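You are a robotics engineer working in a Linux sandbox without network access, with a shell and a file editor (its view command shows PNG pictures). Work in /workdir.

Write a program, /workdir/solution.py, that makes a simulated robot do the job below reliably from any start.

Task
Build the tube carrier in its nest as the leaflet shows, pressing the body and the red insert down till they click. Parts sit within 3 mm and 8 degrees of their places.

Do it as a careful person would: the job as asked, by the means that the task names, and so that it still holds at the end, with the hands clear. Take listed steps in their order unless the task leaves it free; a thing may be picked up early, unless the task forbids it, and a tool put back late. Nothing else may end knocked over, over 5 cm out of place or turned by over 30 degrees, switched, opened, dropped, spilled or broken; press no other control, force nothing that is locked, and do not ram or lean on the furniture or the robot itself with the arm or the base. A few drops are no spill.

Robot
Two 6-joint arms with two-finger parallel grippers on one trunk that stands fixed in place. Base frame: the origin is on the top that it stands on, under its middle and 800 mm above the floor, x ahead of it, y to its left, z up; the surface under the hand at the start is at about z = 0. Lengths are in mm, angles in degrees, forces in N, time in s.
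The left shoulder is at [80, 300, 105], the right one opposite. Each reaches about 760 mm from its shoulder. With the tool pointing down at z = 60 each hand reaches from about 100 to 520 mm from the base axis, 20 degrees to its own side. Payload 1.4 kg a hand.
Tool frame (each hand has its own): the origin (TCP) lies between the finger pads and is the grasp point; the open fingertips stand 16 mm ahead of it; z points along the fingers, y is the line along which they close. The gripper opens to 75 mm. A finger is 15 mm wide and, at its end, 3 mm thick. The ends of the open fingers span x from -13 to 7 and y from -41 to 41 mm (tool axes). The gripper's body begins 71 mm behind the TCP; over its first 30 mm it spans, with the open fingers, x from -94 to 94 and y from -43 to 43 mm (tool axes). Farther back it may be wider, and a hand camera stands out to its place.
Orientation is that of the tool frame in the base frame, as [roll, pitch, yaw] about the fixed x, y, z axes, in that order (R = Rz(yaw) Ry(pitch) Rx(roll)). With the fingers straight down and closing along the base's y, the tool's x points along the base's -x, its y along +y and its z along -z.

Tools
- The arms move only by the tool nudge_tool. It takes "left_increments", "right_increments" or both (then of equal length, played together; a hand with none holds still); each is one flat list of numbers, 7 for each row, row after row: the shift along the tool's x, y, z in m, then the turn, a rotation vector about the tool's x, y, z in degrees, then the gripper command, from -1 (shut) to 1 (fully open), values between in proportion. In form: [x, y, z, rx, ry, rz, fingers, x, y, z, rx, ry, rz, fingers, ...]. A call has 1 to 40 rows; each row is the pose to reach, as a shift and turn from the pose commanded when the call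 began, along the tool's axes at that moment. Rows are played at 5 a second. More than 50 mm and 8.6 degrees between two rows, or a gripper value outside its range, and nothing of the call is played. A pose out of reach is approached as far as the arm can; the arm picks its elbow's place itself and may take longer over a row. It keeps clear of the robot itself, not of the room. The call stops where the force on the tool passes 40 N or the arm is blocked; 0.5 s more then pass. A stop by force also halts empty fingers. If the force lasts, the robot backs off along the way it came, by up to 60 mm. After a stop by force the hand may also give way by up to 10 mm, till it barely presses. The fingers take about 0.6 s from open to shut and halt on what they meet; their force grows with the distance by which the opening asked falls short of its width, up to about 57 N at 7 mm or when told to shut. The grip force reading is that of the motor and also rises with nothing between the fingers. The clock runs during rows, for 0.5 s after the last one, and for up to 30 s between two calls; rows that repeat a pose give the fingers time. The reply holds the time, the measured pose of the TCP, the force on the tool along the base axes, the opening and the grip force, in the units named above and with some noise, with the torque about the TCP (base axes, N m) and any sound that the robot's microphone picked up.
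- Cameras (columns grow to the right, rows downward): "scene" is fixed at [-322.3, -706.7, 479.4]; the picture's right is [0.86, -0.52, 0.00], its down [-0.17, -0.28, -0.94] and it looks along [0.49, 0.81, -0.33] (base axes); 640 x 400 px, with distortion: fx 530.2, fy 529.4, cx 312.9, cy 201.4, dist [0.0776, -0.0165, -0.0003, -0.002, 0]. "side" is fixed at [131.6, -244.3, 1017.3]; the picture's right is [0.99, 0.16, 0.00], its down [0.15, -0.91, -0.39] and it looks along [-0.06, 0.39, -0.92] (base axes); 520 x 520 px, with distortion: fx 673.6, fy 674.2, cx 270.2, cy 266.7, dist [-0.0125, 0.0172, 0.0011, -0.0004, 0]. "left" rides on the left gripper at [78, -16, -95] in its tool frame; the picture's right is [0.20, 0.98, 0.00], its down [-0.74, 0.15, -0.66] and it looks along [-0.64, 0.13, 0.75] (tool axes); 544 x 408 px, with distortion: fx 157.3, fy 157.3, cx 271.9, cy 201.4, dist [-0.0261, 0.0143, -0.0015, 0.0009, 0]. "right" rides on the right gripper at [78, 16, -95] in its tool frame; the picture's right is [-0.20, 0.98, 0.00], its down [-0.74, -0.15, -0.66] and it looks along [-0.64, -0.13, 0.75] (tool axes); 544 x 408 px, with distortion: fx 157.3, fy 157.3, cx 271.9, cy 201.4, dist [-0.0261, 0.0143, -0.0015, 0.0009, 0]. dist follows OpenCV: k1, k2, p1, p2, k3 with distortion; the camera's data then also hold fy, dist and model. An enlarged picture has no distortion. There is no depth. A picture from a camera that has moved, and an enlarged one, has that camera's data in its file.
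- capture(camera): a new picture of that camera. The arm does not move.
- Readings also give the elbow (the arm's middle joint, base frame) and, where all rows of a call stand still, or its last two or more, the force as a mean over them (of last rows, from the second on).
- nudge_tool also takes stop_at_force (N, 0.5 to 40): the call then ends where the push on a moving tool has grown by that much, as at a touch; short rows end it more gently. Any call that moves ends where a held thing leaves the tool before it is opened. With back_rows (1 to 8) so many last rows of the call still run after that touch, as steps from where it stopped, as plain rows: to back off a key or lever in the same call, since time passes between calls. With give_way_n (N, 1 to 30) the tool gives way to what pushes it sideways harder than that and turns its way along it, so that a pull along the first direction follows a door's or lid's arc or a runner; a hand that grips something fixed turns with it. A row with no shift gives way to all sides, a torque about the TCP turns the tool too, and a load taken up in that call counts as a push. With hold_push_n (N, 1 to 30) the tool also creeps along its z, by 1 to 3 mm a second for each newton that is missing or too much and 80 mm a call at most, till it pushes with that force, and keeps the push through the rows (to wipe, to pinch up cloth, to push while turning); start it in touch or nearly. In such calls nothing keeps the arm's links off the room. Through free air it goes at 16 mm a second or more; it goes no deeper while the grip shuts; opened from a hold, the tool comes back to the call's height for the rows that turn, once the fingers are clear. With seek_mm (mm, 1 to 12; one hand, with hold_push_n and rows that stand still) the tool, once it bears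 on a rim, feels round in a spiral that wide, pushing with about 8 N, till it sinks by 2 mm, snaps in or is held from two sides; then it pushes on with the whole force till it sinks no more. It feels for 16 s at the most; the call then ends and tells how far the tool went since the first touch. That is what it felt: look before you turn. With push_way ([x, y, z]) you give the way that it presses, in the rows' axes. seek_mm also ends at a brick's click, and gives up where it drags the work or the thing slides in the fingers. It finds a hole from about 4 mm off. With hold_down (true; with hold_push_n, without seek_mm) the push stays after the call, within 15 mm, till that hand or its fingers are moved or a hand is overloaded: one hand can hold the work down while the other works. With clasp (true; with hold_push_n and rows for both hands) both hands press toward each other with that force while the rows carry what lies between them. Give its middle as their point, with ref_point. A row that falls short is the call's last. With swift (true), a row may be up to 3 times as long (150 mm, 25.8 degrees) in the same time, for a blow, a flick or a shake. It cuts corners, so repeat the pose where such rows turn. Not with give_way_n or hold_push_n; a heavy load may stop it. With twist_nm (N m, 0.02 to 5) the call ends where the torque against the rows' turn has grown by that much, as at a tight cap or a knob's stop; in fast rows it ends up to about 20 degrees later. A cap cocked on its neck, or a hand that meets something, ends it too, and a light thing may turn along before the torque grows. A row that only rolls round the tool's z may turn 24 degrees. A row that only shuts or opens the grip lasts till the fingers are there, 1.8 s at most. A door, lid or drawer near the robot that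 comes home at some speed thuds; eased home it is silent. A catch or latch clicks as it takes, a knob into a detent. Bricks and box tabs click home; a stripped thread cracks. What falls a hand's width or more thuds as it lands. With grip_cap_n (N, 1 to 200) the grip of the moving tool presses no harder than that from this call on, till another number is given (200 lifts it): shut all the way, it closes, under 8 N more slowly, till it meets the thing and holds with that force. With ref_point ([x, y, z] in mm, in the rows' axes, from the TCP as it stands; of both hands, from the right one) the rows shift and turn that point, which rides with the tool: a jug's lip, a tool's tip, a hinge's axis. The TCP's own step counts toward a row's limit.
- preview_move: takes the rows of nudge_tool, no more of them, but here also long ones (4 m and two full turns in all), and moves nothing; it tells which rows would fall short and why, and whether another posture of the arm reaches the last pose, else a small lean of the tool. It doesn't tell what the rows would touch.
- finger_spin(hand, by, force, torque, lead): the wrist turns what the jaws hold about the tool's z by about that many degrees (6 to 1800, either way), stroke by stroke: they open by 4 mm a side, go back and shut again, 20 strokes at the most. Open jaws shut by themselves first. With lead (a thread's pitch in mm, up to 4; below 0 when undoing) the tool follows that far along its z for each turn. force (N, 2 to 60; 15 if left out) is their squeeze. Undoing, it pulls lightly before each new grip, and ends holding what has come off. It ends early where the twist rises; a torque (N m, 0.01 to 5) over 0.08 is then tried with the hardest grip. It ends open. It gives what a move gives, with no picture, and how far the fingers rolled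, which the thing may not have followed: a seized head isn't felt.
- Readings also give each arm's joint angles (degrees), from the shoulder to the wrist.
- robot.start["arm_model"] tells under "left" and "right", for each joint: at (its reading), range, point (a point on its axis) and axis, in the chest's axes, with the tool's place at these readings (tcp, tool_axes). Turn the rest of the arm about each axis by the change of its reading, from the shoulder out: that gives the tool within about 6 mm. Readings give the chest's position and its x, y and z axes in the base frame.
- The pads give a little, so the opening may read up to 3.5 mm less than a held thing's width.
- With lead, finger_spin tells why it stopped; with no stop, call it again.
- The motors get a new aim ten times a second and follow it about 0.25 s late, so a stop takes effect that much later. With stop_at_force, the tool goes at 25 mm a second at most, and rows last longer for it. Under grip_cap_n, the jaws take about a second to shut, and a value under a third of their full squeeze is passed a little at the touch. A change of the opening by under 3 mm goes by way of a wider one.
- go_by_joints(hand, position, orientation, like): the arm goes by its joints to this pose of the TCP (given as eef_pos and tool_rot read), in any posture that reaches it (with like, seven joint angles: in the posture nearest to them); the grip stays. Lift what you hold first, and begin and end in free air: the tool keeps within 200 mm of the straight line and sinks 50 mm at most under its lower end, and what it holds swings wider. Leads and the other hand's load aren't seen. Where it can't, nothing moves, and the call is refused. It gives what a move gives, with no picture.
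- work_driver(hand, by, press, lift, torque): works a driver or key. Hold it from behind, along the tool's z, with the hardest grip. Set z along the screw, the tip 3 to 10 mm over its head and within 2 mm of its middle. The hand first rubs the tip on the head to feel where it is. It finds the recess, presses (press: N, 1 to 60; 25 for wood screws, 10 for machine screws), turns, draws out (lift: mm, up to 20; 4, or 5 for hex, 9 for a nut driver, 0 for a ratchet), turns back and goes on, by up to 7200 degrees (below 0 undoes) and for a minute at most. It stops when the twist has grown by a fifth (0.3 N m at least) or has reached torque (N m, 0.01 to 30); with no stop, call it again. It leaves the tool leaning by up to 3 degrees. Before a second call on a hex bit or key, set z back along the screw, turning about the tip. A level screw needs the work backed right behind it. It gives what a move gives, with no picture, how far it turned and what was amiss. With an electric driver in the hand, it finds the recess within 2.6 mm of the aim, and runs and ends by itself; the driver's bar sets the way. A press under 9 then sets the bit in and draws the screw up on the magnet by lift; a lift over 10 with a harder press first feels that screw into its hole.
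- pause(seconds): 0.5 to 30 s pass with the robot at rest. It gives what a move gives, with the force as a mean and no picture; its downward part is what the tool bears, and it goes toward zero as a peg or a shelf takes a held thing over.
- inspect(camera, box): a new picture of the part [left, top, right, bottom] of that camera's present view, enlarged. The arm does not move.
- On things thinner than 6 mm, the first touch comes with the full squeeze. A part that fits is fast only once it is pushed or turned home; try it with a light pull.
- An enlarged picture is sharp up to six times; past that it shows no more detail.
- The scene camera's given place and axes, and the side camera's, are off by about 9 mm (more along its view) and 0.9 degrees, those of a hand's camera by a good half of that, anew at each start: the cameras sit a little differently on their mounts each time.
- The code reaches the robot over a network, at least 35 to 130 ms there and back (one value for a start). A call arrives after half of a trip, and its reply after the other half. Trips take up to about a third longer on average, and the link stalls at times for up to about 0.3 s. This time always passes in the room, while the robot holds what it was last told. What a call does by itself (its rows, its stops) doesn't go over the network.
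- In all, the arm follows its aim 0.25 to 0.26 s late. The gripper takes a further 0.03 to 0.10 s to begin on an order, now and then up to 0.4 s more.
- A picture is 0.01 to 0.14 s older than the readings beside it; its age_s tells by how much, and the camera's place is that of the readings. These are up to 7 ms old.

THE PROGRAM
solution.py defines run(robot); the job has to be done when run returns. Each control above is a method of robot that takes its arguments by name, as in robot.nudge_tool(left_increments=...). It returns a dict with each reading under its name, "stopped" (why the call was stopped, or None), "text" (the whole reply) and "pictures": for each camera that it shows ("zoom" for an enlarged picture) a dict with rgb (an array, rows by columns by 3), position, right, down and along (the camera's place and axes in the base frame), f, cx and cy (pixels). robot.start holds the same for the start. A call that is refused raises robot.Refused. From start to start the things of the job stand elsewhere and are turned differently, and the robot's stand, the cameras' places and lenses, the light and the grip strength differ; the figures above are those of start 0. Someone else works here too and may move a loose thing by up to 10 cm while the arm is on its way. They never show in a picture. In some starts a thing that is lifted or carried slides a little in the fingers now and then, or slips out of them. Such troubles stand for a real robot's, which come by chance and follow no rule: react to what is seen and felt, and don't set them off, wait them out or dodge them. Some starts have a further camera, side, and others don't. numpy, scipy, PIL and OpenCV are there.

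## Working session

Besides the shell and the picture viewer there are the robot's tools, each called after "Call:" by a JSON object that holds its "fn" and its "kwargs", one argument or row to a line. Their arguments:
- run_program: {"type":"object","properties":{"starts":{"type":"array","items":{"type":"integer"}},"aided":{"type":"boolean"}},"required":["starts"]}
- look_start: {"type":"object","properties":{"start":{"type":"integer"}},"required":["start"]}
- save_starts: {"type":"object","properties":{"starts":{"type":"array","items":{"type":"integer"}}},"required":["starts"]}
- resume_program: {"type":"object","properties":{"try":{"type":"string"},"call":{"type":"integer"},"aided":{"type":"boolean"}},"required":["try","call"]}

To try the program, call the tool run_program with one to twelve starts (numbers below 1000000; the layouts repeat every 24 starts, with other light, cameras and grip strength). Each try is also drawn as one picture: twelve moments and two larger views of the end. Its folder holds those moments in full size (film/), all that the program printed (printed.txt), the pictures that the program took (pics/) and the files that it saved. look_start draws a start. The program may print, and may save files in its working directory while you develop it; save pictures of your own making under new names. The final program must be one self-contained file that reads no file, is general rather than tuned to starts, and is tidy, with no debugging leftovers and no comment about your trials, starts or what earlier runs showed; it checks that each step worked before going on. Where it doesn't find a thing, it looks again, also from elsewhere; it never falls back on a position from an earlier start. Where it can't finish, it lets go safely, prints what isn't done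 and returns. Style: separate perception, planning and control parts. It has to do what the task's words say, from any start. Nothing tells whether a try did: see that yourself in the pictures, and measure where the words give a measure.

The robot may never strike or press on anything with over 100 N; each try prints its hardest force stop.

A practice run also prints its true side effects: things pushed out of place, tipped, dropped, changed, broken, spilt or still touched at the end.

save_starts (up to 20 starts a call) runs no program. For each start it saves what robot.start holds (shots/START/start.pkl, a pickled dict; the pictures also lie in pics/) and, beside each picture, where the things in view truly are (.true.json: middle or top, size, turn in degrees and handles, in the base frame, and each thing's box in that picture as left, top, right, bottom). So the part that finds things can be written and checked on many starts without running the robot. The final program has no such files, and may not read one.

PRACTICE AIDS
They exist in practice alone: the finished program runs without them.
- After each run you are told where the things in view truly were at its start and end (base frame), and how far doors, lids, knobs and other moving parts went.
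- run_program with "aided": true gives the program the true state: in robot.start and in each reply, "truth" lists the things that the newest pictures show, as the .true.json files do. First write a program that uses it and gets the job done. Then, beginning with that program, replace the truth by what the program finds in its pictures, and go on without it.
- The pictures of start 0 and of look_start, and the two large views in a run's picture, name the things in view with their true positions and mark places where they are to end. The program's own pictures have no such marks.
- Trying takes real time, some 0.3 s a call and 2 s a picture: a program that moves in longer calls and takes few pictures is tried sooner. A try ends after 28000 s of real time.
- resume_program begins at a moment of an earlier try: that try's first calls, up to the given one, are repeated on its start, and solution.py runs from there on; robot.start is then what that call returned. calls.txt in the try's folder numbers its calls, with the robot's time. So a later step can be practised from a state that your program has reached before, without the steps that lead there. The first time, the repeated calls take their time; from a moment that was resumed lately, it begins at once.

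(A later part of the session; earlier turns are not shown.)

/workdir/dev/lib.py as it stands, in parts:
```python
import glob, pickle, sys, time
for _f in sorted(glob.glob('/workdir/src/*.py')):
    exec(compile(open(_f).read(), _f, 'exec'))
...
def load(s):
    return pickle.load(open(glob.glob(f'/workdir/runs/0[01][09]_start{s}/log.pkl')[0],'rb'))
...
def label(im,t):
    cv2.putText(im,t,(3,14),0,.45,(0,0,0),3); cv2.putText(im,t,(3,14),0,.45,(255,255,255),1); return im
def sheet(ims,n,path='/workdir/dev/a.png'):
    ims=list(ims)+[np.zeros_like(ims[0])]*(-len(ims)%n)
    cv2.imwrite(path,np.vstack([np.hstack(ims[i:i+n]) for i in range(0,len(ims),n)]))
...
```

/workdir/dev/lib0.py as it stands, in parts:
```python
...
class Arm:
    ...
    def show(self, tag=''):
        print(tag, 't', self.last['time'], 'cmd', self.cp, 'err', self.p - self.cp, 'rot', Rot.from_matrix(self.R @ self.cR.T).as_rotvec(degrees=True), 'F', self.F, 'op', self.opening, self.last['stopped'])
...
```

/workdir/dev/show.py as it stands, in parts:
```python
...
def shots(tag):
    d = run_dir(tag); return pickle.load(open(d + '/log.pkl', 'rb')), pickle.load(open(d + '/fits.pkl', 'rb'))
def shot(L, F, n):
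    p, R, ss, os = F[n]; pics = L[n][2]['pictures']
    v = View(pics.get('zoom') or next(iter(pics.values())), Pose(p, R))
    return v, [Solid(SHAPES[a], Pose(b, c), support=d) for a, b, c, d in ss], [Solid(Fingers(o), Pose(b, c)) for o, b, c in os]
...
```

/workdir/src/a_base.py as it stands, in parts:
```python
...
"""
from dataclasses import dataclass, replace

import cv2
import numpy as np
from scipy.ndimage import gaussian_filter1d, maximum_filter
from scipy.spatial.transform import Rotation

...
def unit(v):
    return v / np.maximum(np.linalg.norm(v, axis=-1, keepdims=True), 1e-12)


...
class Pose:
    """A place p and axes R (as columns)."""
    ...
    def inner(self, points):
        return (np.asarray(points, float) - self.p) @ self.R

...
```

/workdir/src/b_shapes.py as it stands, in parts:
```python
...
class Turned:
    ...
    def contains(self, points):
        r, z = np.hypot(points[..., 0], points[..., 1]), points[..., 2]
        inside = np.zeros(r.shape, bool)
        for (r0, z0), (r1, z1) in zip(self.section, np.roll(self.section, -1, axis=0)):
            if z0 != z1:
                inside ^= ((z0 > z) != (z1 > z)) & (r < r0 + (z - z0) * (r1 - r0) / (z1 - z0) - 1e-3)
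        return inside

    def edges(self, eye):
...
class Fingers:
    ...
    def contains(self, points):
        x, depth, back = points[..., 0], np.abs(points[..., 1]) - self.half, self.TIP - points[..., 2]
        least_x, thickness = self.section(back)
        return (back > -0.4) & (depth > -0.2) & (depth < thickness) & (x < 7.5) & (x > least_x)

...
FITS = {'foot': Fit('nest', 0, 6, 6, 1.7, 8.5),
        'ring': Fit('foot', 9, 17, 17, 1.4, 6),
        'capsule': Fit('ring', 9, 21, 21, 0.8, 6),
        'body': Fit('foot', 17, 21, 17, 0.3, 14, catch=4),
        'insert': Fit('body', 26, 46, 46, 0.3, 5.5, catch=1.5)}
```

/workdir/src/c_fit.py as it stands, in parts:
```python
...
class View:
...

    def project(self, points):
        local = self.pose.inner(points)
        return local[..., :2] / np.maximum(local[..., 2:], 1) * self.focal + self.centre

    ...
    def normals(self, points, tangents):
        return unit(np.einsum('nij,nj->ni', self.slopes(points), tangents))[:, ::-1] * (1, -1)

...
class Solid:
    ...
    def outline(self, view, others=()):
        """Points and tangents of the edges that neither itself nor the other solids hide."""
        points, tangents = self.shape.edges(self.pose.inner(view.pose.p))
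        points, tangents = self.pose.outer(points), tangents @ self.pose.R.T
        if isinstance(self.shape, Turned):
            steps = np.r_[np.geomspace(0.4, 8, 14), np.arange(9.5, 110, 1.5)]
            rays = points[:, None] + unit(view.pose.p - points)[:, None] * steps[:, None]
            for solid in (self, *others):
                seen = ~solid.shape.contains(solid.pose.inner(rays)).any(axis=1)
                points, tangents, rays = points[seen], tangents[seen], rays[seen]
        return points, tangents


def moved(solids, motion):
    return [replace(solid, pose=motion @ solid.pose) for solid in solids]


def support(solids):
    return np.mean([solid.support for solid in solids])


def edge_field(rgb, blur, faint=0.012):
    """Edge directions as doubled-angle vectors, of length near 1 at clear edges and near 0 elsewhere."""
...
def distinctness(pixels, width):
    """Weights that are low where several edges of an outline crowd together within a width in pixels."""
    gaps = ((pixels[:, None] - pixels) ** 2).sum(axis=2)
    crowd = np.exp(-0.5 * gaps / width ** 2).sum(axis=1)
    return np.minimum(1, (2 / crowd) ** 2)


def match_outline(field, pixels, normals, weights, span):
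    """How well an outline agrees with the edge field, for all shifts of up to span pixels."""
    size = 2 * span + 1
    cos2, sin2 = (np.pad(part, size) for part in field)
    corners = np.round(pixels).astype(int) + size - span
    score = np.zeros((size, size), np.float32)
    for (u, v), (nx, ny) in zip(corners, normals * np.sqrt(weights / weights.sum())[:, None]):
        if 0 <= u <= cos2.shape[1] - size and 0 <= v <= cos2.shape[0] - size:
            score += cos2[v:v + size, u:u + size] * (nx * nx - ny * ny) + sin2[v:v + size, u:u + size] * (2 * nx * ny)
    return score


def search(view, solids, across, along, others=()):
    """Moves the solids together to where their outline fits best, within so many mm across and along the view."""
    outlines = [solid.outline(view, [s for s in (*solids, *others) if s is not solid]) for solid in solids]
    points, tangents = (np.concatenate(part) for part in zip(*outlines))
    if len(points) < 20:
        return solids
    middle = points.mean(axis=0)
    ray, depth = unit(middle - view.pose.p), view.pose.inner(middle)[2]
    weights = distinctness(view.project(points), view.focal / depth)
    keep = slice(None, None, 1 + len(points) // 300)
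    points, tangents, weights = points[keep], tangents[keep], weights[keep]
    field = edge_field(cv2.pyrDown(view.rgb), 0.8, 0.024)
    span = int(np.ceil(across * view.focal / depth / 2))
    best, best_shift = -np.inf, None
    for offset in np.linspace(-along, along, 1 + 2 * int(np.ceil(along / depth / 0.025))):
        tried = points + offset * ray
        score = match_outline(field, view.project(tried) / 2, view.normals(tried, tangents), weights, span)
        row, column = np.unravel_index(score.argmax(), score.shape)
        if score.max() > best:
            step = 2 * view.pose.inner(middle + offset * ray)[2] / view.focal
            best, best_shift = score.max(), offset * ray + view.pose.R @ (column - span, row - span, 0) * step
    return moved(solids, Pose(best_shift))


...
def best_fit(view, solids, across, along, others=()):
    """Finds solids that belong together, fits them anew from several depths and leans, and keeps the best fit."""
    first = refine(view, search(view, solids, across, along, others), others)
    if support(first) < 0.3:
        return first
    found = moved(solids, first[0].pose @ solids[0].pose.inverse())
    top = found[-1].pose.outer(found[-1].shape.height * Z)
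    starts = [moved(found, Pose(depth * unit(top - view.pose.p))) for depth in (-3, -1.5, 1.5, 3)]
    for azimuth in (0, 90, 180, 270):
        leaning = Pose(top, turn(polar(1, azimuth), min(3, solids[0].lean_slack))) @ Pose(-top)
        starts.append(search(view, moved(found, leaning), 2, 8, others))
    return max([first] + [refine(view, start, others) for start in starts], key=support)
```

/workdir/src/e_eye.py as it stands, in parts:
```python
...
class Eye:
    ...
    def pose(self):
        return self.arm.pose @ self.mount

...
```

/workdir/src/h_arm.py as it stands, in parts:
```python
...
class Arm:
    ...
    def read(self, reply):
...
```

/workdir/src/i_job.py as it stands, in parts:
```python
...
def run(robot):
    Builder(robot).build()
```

```bash
cd /workdir && sed -n '/== pick insert/,$p' runs/017_start2/trace.txt | grep -v 'mount\|== survey' | cut -c1-200 | awk 'NR<=14 || /!!|stopped|identify|way|==/' | head -60; tail -22 runs/017_start2/trace.txt | head -10 | cut -c1-250
```

```text
== pick insert #229 t348
  way [230.4   2.  105.   69.9   0. ] clear 29
   #230 t354 l n21 d[ 62.  186.3   0.3] g42  -> p[292.  307.8 105.6] F[0.4 0.2 0. ] op42.8 
  #232 look insert p[293.  303.1   3.6] lean[-0.3 -0.6] sup 0.88 in tool [  3.9  -1.9 102. ]
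  refreshed trunk trunk p[ -5.2 -11.7  -3.1] lean[0.9 1. ] sup 0.56 clutter [] leaflet [350.9 306.1   3.6]
  way [233.1   0.6 105.  -69.9   0. ] clear 27
  way [233.1   0.6 105.  -69.9   0. ] clear 27
   #233 t369 l n24 d[ 4.5 -2.7  0.6] g42  -> p[292.9 303.6 106.5] F[2.2 0.1 1.5] op42.8 
  #235 look insert p[293.4 304.7   3.3] lean[-0.6  0.6] sup 0.81 in tool [  1.3   0.9 103.2]
  refreshed trunk trunk p[ -5.2 -11.7  -3.1] lean[0.9 1. ] sup 0.56 clutter [] leaflet [351.  296.9   3.3]
  way [233.6   1.2 105.   69.9   0. ] clear 29
  way [233.6   1.2 105.   69.9   0. ] clear 29
   #236 t384 l n24 d[1.2 1.2 1.5] g42  -> p[294.6 304.6 104.8] F[-0.1 -0.2 -0.6] op42.8 
  #238 look insert p[293.6 302.4   3.7] lean[-0.3 -0.5] sup 0.89 in tool [  2.7   0.4 101.1]
  way [233.6   0.5 105.  -79.9   0. ] clear 36
  way [233.6   0.5 105.  -79.9   0. ] clear 36
  way [233.7   1.2 105.   69.9   0. ] clear 29
#241 !! pick: cannot get over the insert
== recover  #241 t399
== pick insert #242 t408
  way [233.7   1.2 105.   69.9   0. ] clear 29
  way [233.2   0.6 105.  -79.9   0. ] clear 39
  way [233.2   0.6 105.  -79.9   0. ] clear 39
  way [233.8   1.2 105.   69.9   0. ] clear 29
  way [233.8   1.2 105.   69.9   0. ] clear 29
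  way [232.7   0.5 105.  -79.9   0. ] clear 38
  way [232.7   0.5 105.  -79.9   0. ] clear 38
  way [233.7   1.3 105.   69.9   0. ] clear 29
#254 !! pick: cannot get over the insert
== recover  #254 t459
== pick insert #255 t466
  way [233.7   1.3 105.   69.9   0. ] clear 29
  way [232.9   0.6 105.  -79.9   0. ] clear 38
  way [232.9   0.6 105.  -79.9   0. ] clear 38
  way [233.6   1.1 105.   69.9   0. ] clear 28
  way [233.6   1.1 105.   69.9   0. ] clear 28
  way [232.8   0.5 105.  -79.9   0. ] clear 37
  way [232.8   0.5 105.  -79.9   0. ] clear 37
  way [233.4   1.1 105.   69.9   0. ] clear 30
#267 !! pick: cannot get over the insert
== recover  #267 t516
== pick insert #268 t523
  way [233.4   1.1 105.   69.9   0. ] clear 30
  way [232.7   0.8 105.   69.9   0. ] clear 27
== grip insert #273 t536
== place insert #292 t557
   #293 t561 l n21 d[181.7  53.5  -9.9] g0  -> p[242.4 192.1 113.1] F[ 0.   0.5 -0.9] op0.1 {'stopped': 'stopped in row 15 (left hand): the held thing left the tool; the commanded pose is now the meas
#293 !! place: the insert is not in the fingers
== recover  #293 t561
   #286 t550 l n5 d[-1.1  0.1  9.7] g42 feel -> p[292.9 302.3  41.8] F[0.2 0.8 0.6] op42.6 
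   #287 t551 l n1 d[-0.3  0.2  1.1] g42  -> p[293.5 302.9  41. ] F[-0.1 -0.2 -0.7] op42.6 
  #288 look insert p[293.  303.4   2. ] lean[-0.2 -0.5] sup 0.87 in tool [-0.3  0.7 39. ]
   #289 t554 l n2 d[-0. -0. -0.] g0  -> p[292.5 302.4  40.3] F[-0.1 -0.4  0.7] op25.6 
   #290 t554 l n1 d[  0.2  -0.  -20. ] g0  -> p[292.9 302.4  57.2] F[-0.2  0.3 -0.8] op25.6 
  #291 look  || held insert p[-0.7 -0.4 38.3] lean[0.6 0.3] sup 0.85
   #292 t557 l n3 d[  0.1   0.  -47.8] g0  -> p[290.8 302.1 105.7] F[ 0.   0.4 -0.6] op25.6 
== place insert #292 t557
   #293 t561 l n21 d[181.7  53.5  -9.9] g0  -> p[242.4 192.1 113.1] F[ 0.   0.5 -0.9] op0.1 {'stopped': 'stopped in row 15 (left hand): the held thing left the tool; the commanded pose is now the measured one'}
#293 !! place: the insert is not in the fingers
```

```bash
cd /workdir && ls runs/017_start0/pics | sed -n '1,8p;120,130p' | tr '\n' ' '; cat runs/017_start0/pics/$(ls runs/017_start0/pics | grep zoom.json | head -1); echo; sed -n 45,100p runs/017_start0/calls.txt | awk '{printf "%s:%s:%s ", $1,$2,substr($4,1,3)}'; echo; sed -n '/== place foot/,/== pick ring/p' runs/017_start7/trace.txt | grep -v 'mount\|== survey' | cut -c1-210 | head -24
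```

```text
000_left.json 000_left.png 000_right.json 000_right.png 000_scene.json 000_scene.png 000_side.json 000_side.png 128_left.png 131_left.json 131_left.png 133_left.json 133_left.png 136_left.json 136_left.png 139_left.json 139_left.png 141_left.json 141_left.png {"position": [230.2, 281.4, 222.9], "right": [-0.2015, 0.9795, -0.0011], "down": [0.7511, 0.1553, 0.6416], "along": [0.6286, 0.1286, -0.767], "f": 392.6, "cx": 283.7, "cy": 198.5, "age_s": 0.048}
45:72.1:nud 46:72.1:ins 47:75.0:nud 48:75.1:ins 49:77.0:nud 50:78.1:nud 51:79.1:nud 52:79.2:ins 53:83.3:nud 54:87.7:nud 55:87.8:cap 56:87.9:ins 57:89.2:ins 58:94.2:ins 59:99.0:nud 60:99.0:ins 61:101.2:nud 62:102.0:nud 63:102.0:ins 64:103.8:nud 65:104.6:nud 66:104.6:ins 67:106.3:nud 68:106.4:ins 69:109.0:nud 70:109.0:ins 71:111.4:nud 72:112.4:nud 73:112.5:ins 74:115.8:nud 75:117.0:nud 76:117.0:cap 77:119.2:ins 78:124.8:nud 79:124.8:cap 80:129.0:nud 81:129.1:cap 82:131.9:ins 83:134.2:nud 84:134.2:cap 85:136.8:ins 86:138.9:nud 87:138.9:cap 88:141.3:ins 89:148.0:nud 90:148.0:cap 91:157.3:nud 92:157.3:cap 93:163.9:nud 94:163.9:cap 95:166.5:ins 96:169.1:nud 97:169.2:cap 98:173.9:nud 99:174.0:cap 100:176.7:ins 
== place foot #48 t90
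   #49 t94 l n15 d[  77.7 -194.3   -1.4] g0  -> p[203.5  47.4 106.5] F[ 0.  -0.3  0.6] op35.7 
  #50 look nest p[174.4  45.4   8.5] lean[-0.7  1.2] sup 0.96 || held foot p[ 0.6 -0.2 23.9] lean[0.4 0.2] sup 0.78 at [29.6  1.  73.8] lean [ 0.4 -1. ]
== put_in foot #50 t94
   #51 t97 l n3 d[ 12.8 -26.5  47.9] g0  -> p[175.8  45.4  59.3] F[ 0.  -1.3  0.1] op35.4 
   #52 t98 l n1 d[ 0.3 -0.7  0.9] g0  -> p[174.5  44.8  58.2] F[ 0.8 -0.1 -0.2] op35.8 
  #53 look nest p[173.4  47.5   8.9] lean[-0.6  1.4] sup 0.90 || held foot p[ 0.5 -0.2 24. ] lean[0.5 0.4] sup 0.73 at [ 0.9 -2.7 25.3] lean [ 0.8 -1.5]
   #54 t103 l n1 d[ 3.1  0.5 12.4] g0  -> p[173.5  48.4  45.3] F[ 0.2 -0.8 -0.5] op22.3 
#54 !! put_in: the foot is not in the fingers
== recover  #54 t103
   #55 t104 l n2 d[ 0. -0.  0.] g34  -> p[173.1  48.4  45.3] F[-0.6 -1.1 -0.3] op34.2 
   #56 t105 l n3 d[ -1.4   0.3 -59.7] g34  -> p[172.7  50.4 103.4] F[-0.9  0.3 -1.3] op34.2 
== pick foot #56 t105
  #58 identify [('body', 0.98), ('foot', 0.97), ('nest', 0.58), ('insert', 0.53)] [195. 125.   0.] -> body p[195.3 124.5   1.4] lean[-0.1  1.2] sup 0.96
  #59 identify [('ring', 0.95), ('insert', 0.94), ('body', 0.89), ('foot', 0.81)] [224. 218.   0.] -> insert p[216.6 210.9   0.2] lean[-0.4  0.7] sup 0.95
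   #60 t115 l n10 d[153.9 168.2 -23.9] g75  -> p[243.1 264.9 125.5] F[ 1.1 -0.3  0.5] op74.3 
  #62 identify [('body', 0.97), ('foot', 0.95), ('insert', 0.53)] [225. 121.   0.] -> body p[225.4 122.2   2.1] lean[-0.7  0.6] sup 0.89
  #63 identify [('ring', 0.95), ('insert', 0.94), ('body', 0.92), ('foot', 0.83)] [252. 205.   0.] -> insert p[246.4 209.3   3.3] lean[-1.1  0.5] sup 0.88
  #64 identify [('foot', 0.91), ('body', 0.85), ('nest', 0.75)] [206.  37.   0.] -> foot p[204.8  46.1   8.7] lean[-0.8  0.3] sup 0.80
  way [292.5 -60.2 105.   59.9   0. ] clear 9
   #65 t128 l n10 d[  -1.1 -222.    21.3] g53  -> p[204.3  49.2 106.3] F[-0.7  0.1  0.3] op53.4 
  #67 look foot p[179.6  40.1   9.2] lean[-1.   1.1] sup 0.95 in tool [24.1 -9.3 97.3]
  #68 identify [('ring', 0.95), ('insert', 0.84), ('body', 0.82), ('foot', 0.72)] [156. -79.   0.] -> ring p[155.2 -75.8   5.3] lean[-0.3  1.4] sup 0.93
  #69 identify [('body', 0.98), ('foot', 0.97), ('ring', 0.66), ('nest', 0.62), ('insert', 0.6)] [200. 117.   0.] -> body p[199.9 117.3   1.6] lean[-0.5  0.9] sup 0.91
```

View /workdir/runs/017_start0/film.png

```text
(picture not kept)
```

```bash
cd /workdir && python - <<'E'
exec(open('dev/lib.py').read())
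ims=[]
for f in ['017_start0/pics/069_zoom','017_start0/pics/072_zoom','017_start0/pics/075_left','017_start0/pics/076_zoom']:
    g=glob.glob('runs/'+f+'*.png'); 
    if g: ims.append(label(cv2.resize(cv2.imread(g[0]),(544,408)),f))
sheet(ims,2)
E
ls runs/017_start2/film | head -20 | tr '\n' ' '
```

```text
00_0s.png 01_25s.png 02_54s.png 03_79s.png 04_104s.png 05_133s.png 06_176s.png 07_219s.png 08_281s.png 09_354s.png 10_459s.png 11_562s.png 
```

View /workdir/dev/a.png

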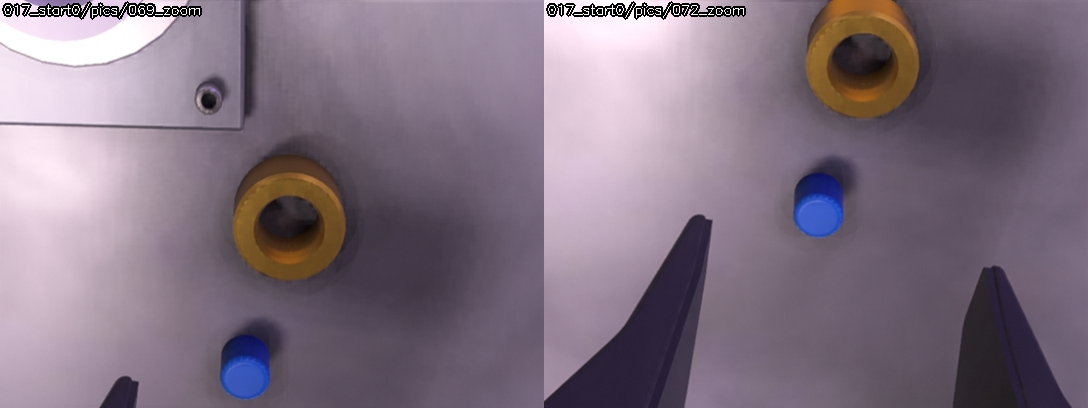

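```bash
cd /workdir && python - <<'E'
exec(open('dev/lib.py').read())
fs=[f for f in sorted(glob.glob('runs/017_start0/pics/*.png')) if 53<=int(f.split('/')[-1][:3])<=82]
print([f.split('/')[-1] for f in fs])
sheet([label(cv2.resize(cv2.imread(f),(300,225)),f.split('/')[-1]) for f in fs],4)
E
```

```text
['055_zoom.png', '057_zoom.png', '060_zoom.png', '064_zoom.png', '068_left.png', '069_zoom.png', '070_zoom.png', '072_zoom.png', '075_zoom.png', '079_zoom.png', '082_zoom.png']
```

View /workdir/dev/a.png

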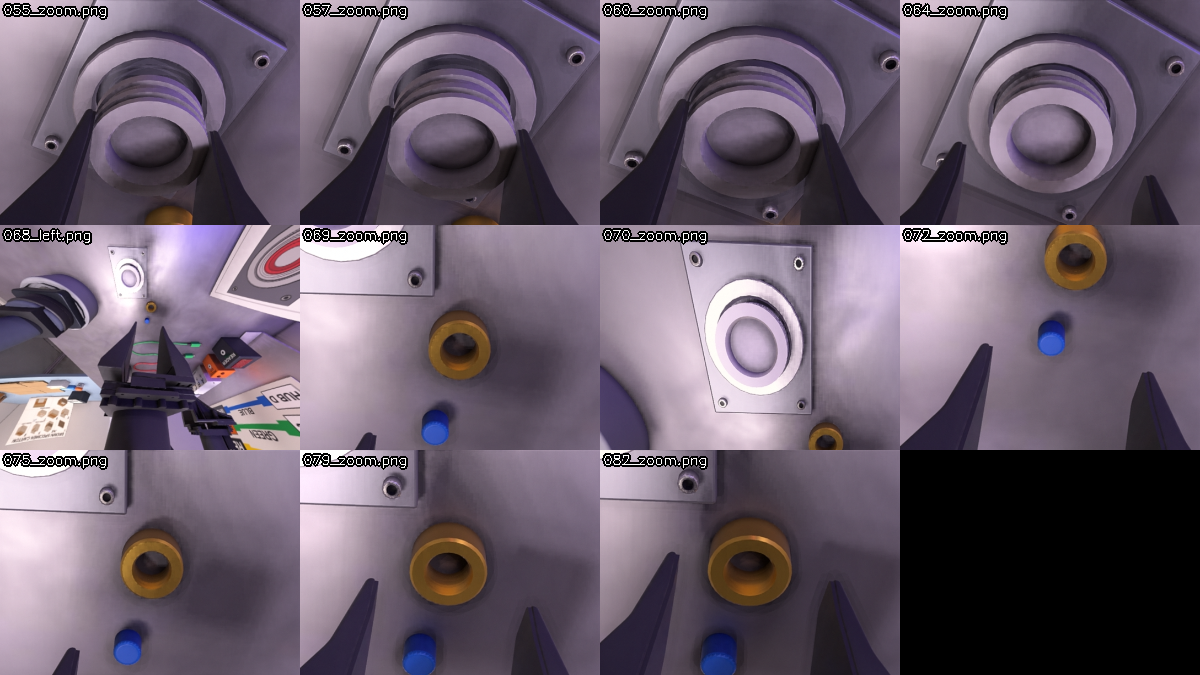

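```bash
cd /workdir && python - <<'E'
exec(open('dev/lib.py').read())
fs=[f for f in sorted(glob.glob('runs/017_start0/pics/*.png')) if 83<=int(f.split('/')[-1][:3])<=108][:8]
sheet([label(cv2.resize(cv2.imread(f),(300,225)),f.split('/')[-1]) for f in fs],4)
E
ls runs/017_start0/pics/*.png | wc -l; grep -c -v nudge runs/017_start0/calls.txt
```

```text
82
78
```

View /workdir/dev/a.png

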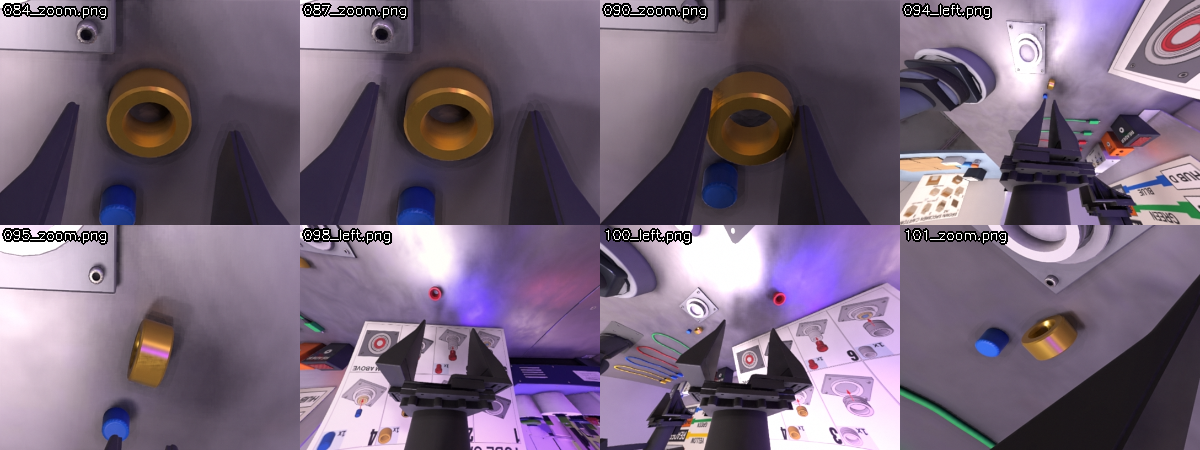

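```bash
cd /workdir
cat > dev/replay.py <<'E'
import sys, cProfile, pstats, pickle, os
os.environ['OMP_NUM_THREADS']='1'
exec(open('/workdir/dev/lib.py').read())
L=pickle.load(open(sys.argv[1]+'/log.pkl','rb'))
class R:
    start=L[0][2]; i=0
    def __getattr__(s,n):
        def f(**k):
            R.i+=1
            if R.i>=len(L) or R.i>int(sys.argv[2]) or L[R.i][0]!=n: raise KeyboardInterrupt
            return L[R.i][2]
        return f
p=cProfile.Profile(); p.enable()
try: run(R())
except KeyboardInterrupt: pass
p.disable(); print('calls',R.i)
pstats.Stats(p).sort_stats('cumulative').print_stats('src',26)
E
python dev/replay.py runs/017_start5 250 | grep -v '^$' | cut -c1-130 | sed 's#/workdir/src/##'
```

```text
calls 247
         16140159 function calls (16139173 primitive calls) in 195.162 seconds
   Ordered by: cumulative time
   List reduced from 451 to 155 due to restriction <'src'>
   List reduced from 155 to 26 due to restriction <26>
   ncalls  tottime  percall  cumtime  percall filename:lineno(function)
        1    0.000    0.000  195.171  195.171 i_job.py:234(run)
        1    0.001    0.001  195.163  195.163 i_job.py:220(build)
        5    0.000    0.000  182.157   36.431 i_job.py:203(add)
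       84    0.040    0.000  144.266    1.717 c_fit.py:198(best_fit)
       70    0.005    0.000  140.877    2.013 e_eye.py:62(look)
      818    2.870    0.004  106.991    0.131 c_fit.py:156(refine)
       35    0.004    0.000  105.109    3.003 e_eye.py:103(measure_stack)
        5    0.004    0.001   88.554   17.711 i_job.py:102(pick)
        5    0.000    0.000   75.392   15.078 i_job.py:180(place)
       27    0.000    0.000   74.098    2.744 i_job.py:138(measure_seat)
       10    0.001    0.000   60.641    6.064 i_job.py:74(line_up)
        5    0.000    0.000   59.645   11.929 i_job.py:143(put_in)
     3452    8.431    0.002   51.559    0.015 c_fit.py:63(outline)
       17    0.000    0.000   45.696    2.688 i_job.py:149(<lambda>)
      482    0.338    0.001   45.303    0.094 c_fit.py:112(search)
        5    0.008    0.002   35.763    7.153 e_eye.py:149(refresh)
       30    0.001    0.000   30.768    1.026 e_eye.py:122(measure_part)
    10408    7.234    0.001   26.699    0.003 c_fit.py:136(find_edges)
     3162   15.650    0.005   26.572    0.008 c_fit.py:93(distinctness)
       25    0.000    0.000   24.922    0.997 i_job.py:105(measure)
     9929   21.708    0.002   22.605    0.002 b_shapes.py:12(contains)
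      125    0.122    0.001   22.603    0.181 g_plan.py:149(approaches)
       10    0.020    0.002   22.026    2.203 i_job.py:61(way_to_part)
        5    0.001    0.000   19.774    3.955 i_job.py:85(grip)
     3146   17.304    0.006   18.599    0.006 c_fit.py:100(match_outline)
        5    0.000    0.000   18.185    3.637 i_job.py:163(finish)
```

```bash
cd /workdir && python - <<'E'
p='src/b_shapes.py'; s=open(p).read()
s=s.replace('''        r, z = np.hypot(points[..., 0], points[..., 1]), points[..., 2]
        inside = np.zeros(r.shape, bool)
        for (r0, z0), (r1, z1) in zip(self.section, np.roll(self.section, -1, axis=0)):
            if z0 != z1:
                inside ^= ((z0 > z) != (z1 > z)) & (r < r0 + (z - z0) * (r1 - r0) / (z1 - z0) - 1e-3)
        return inside
''','''        squares, z = points[..., 0] ** 2 + points[..., 1] ** 2, points[..., 2]
        close = (squares < self.radius ** 2) & (z > 0) & (z < self.height)
        r, z, inside = np.sqrt(squares[close]), z[close], False
        for (r0, z0), (r1, z1) in zip(self.section, np.roll(self.section, -1, axis=0)):
            if z0 != z1:
                inside ^= ((z0 > z) != (z1 > z)) & (r < r0 + (z - z0) * (r1 - r0) / (z1 - z0) - 1e-3)
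        close[close] = inside
        return close
''')
open(p,'w').write(s)
p='src/c_fit.py'; s=open(p).read()
s=s.replace('''            steps = np.r_[np.geomspace(0.4, 8, 14), np.arange(9.5, 110, 1.5)]
            rays = points[:, None] + unit(view.pose.p - points)[:, None] * steps[:, None]
            for solid in (self, *others):
                seen = ~solid.shape.contains(solid.pose.inner(rays)).any(axis=1)
                points, tangents, rays = points[seen], tangents[seen], rays[seen]
''','''            steps = np.r_[np.geomspace(0.4, 8, 14), np.arange(9.5, 110, 1.5)].astype(np.float32)
            for solid in (self, *others):
                starts = solid.pose.inner(points).T.astype(np.float32)
                ways = (unit(view.pose.p - points) @ solid.pose.R).T.astype(np.float32)
                rays = starts[..., None] + ways[..., None] * steps[:40 if solid is self else None]
                seen = ~solid.shape.contains(np.moveaxis(rays, 0, -1)).any(axis=1)
                points, tangents = points[seen], tangents[seen]
''')
s=s.replace('''    gaps = ((pixels[:, None] - pixels) ** 2).sum(axis=2)
    crowd = np.exp(-0.5 * gaps / width ** 2).sum(axis=1)
    return np.minimum(1, (2 / crowd) ** 2)
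''','''    pairs = KDTree(pixels).query_pairs(3 * width, output_type='ndarray')
    nearness = np.exp(-0.5 * ((pixels[pairs[:, 0]] - pixels[pairs[:, 1]]) ** 2).sum(axis=1) / width ** 2)
    crowd = 1 + np.bincount(pairs.ravel(), np.repeat(nearness, 2), len(pixels))
    return np.minimum(1, (2 / crowd) ** 2)
''')
i=s.index('def match_outline'); j=s.index('def search(')
s=s[:i]+'''def match_outline(windows, pixels, normals, weights):
    """How well an outline agrees with the edge field, for all shifts within the field's windows."""
    u, v = np.round(pixels).astype(int).T
    inside = (u >= 0) & (u < windows.shape[2]) & (v >= 0) & (v < windows.shape[1])
    nx, ny = normals.T
    shares = (np.array([nx * nx - ny * ny, 2 * nx * ny]) * weights / weights.sum())[:, inside]
    return np.tensordot(shares.astype(np.float32), windows[:, v[inside], u[inside]])


'''+s[j:]
s=s.replace('''    field = edge_field(cv2.pyrDown(view.rgb), 0.8, 0.024)
    span = int(np.ceil(across * view.focal / depth / 2))
''','''    span = int(np.ceil(across * view.focal / depth / 2))
    windows = sliding_window_view(np.pad(view.coarse_edges, ((0,), (2 * span,), (2 * span,))), (2 * span + 1,) * 2, axis=(1, 2))
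''')
s=s.replace('''match_outline(field, view.project(tried) / 2, view.normals(tried, tangents), weights, span)''','''match_outline(windows, view.project(tried) / 2 + span, view.normals(tried, tangents), weights)''')
s=s.replace('''    def project(self, points):''','''    @cached_property
    def coarse_edges(self):
        """The edge field at half the picture's size."""
        return np.array(edge_field(cv2.pyrDown(self.rgb), 0.8, 0.024))

    def project(self, points):''')
s=s.replace("    if support(first) < 0.3:\n        return first","    if not 0.3 < support(first) < 0.85:\n        return first")
open(p,'w').write(s)
p='src/a_base.py'; s=open(p).read()
s=s.replace("from dataclasses import dataclass, replace\n","from dataclasses import dataclass, replace\nfrom functools import cached_property\n")
s=s.replace("from scipy.ndimage import gaussian_filter1d, maximum_filter\n","from numpy.lib.stride_tricks import sliding_window_view\nfrom scipy.ndimage import gaussian_filter1d, maximum_filter\nfrom scipy.spatial import KDTree\n")
open(p,'w').write(s)
E
cat > dev/bench.py <<'E'
# re-fit stored looks with the present code: time and agreement
exec(open('/workdir/dev/show.py').read())
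import cProfile, pstats
L,F=shots('017_start5'); p=cProfile.Profile(); out=[]
for n in sorted(F):
    v,ss,os=shot(L,F,n)
    if not ss or ss[0].shape.name!='nest' or len(ss)<2: continue
    held=[s for s in ss[1:] if ss[0].pose.inner(s.pose.p)[2]>FITS[s.shape.name].seat+.3]
    st=[replace(ss[0],slack=(5,5,5),lean_slack=2)]+[replace(s,slack=(1,1,.05),lean_slack=.05) for s in ss[1:] if not any(s is h for h in held)]
    p.enable(); r=best_fit(v,moved(st,Pose((1,-1,1))),4,6,os+held); p.disable()
    out.append((support(st),support(r),np.linalg.norm(r[-1].pose.p-st[-1].pose.p)))
print(len(out),np.mean(out,0),np.max(out,0))
pstats.Stats(p).sort_stats('tottime').print_stats(9)
E
python dev/bench.py | grep -v '^$' | cut -c1-130 | sed 's#/workdir/src/##'
```

```text
35 [0.86 0.85 0.03] [0.96 0.95 0.18]
         3419885 function calls in 21.171 seconds
   Ordered by: internal time
   List reduced from 253 to 9 due to restriction <9>
   ncalls  tottime  percall  cumtime  percall filename:lineno(function)
     4022    1.877    0.000    2.072    0.001 b_shapes.py:12(contains)
     2732    1.672    0.001    6.508    0.002 c_fit.py:141(find_edges)
    74508    1.583    0.000    1.583    0.000 {method 'reduce' of 'numpy.ufunc' objects}
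     8196    1.257    0.000    1.257    0.000 {remap}
     1002    0.994    0.001    6.142    0.006 c_fit.py:68(outline)
    10928    0.769    0.000    2.152    0.000 c_fit.py:146(<genexpr>)
      123    0.749    0.006   18.596    0.151 c_fit.py:161(refine)
     2732    0.525    0.000    0.525    0.000 {built-in method scipy.ndimage._nd_image.correlate1d}
```

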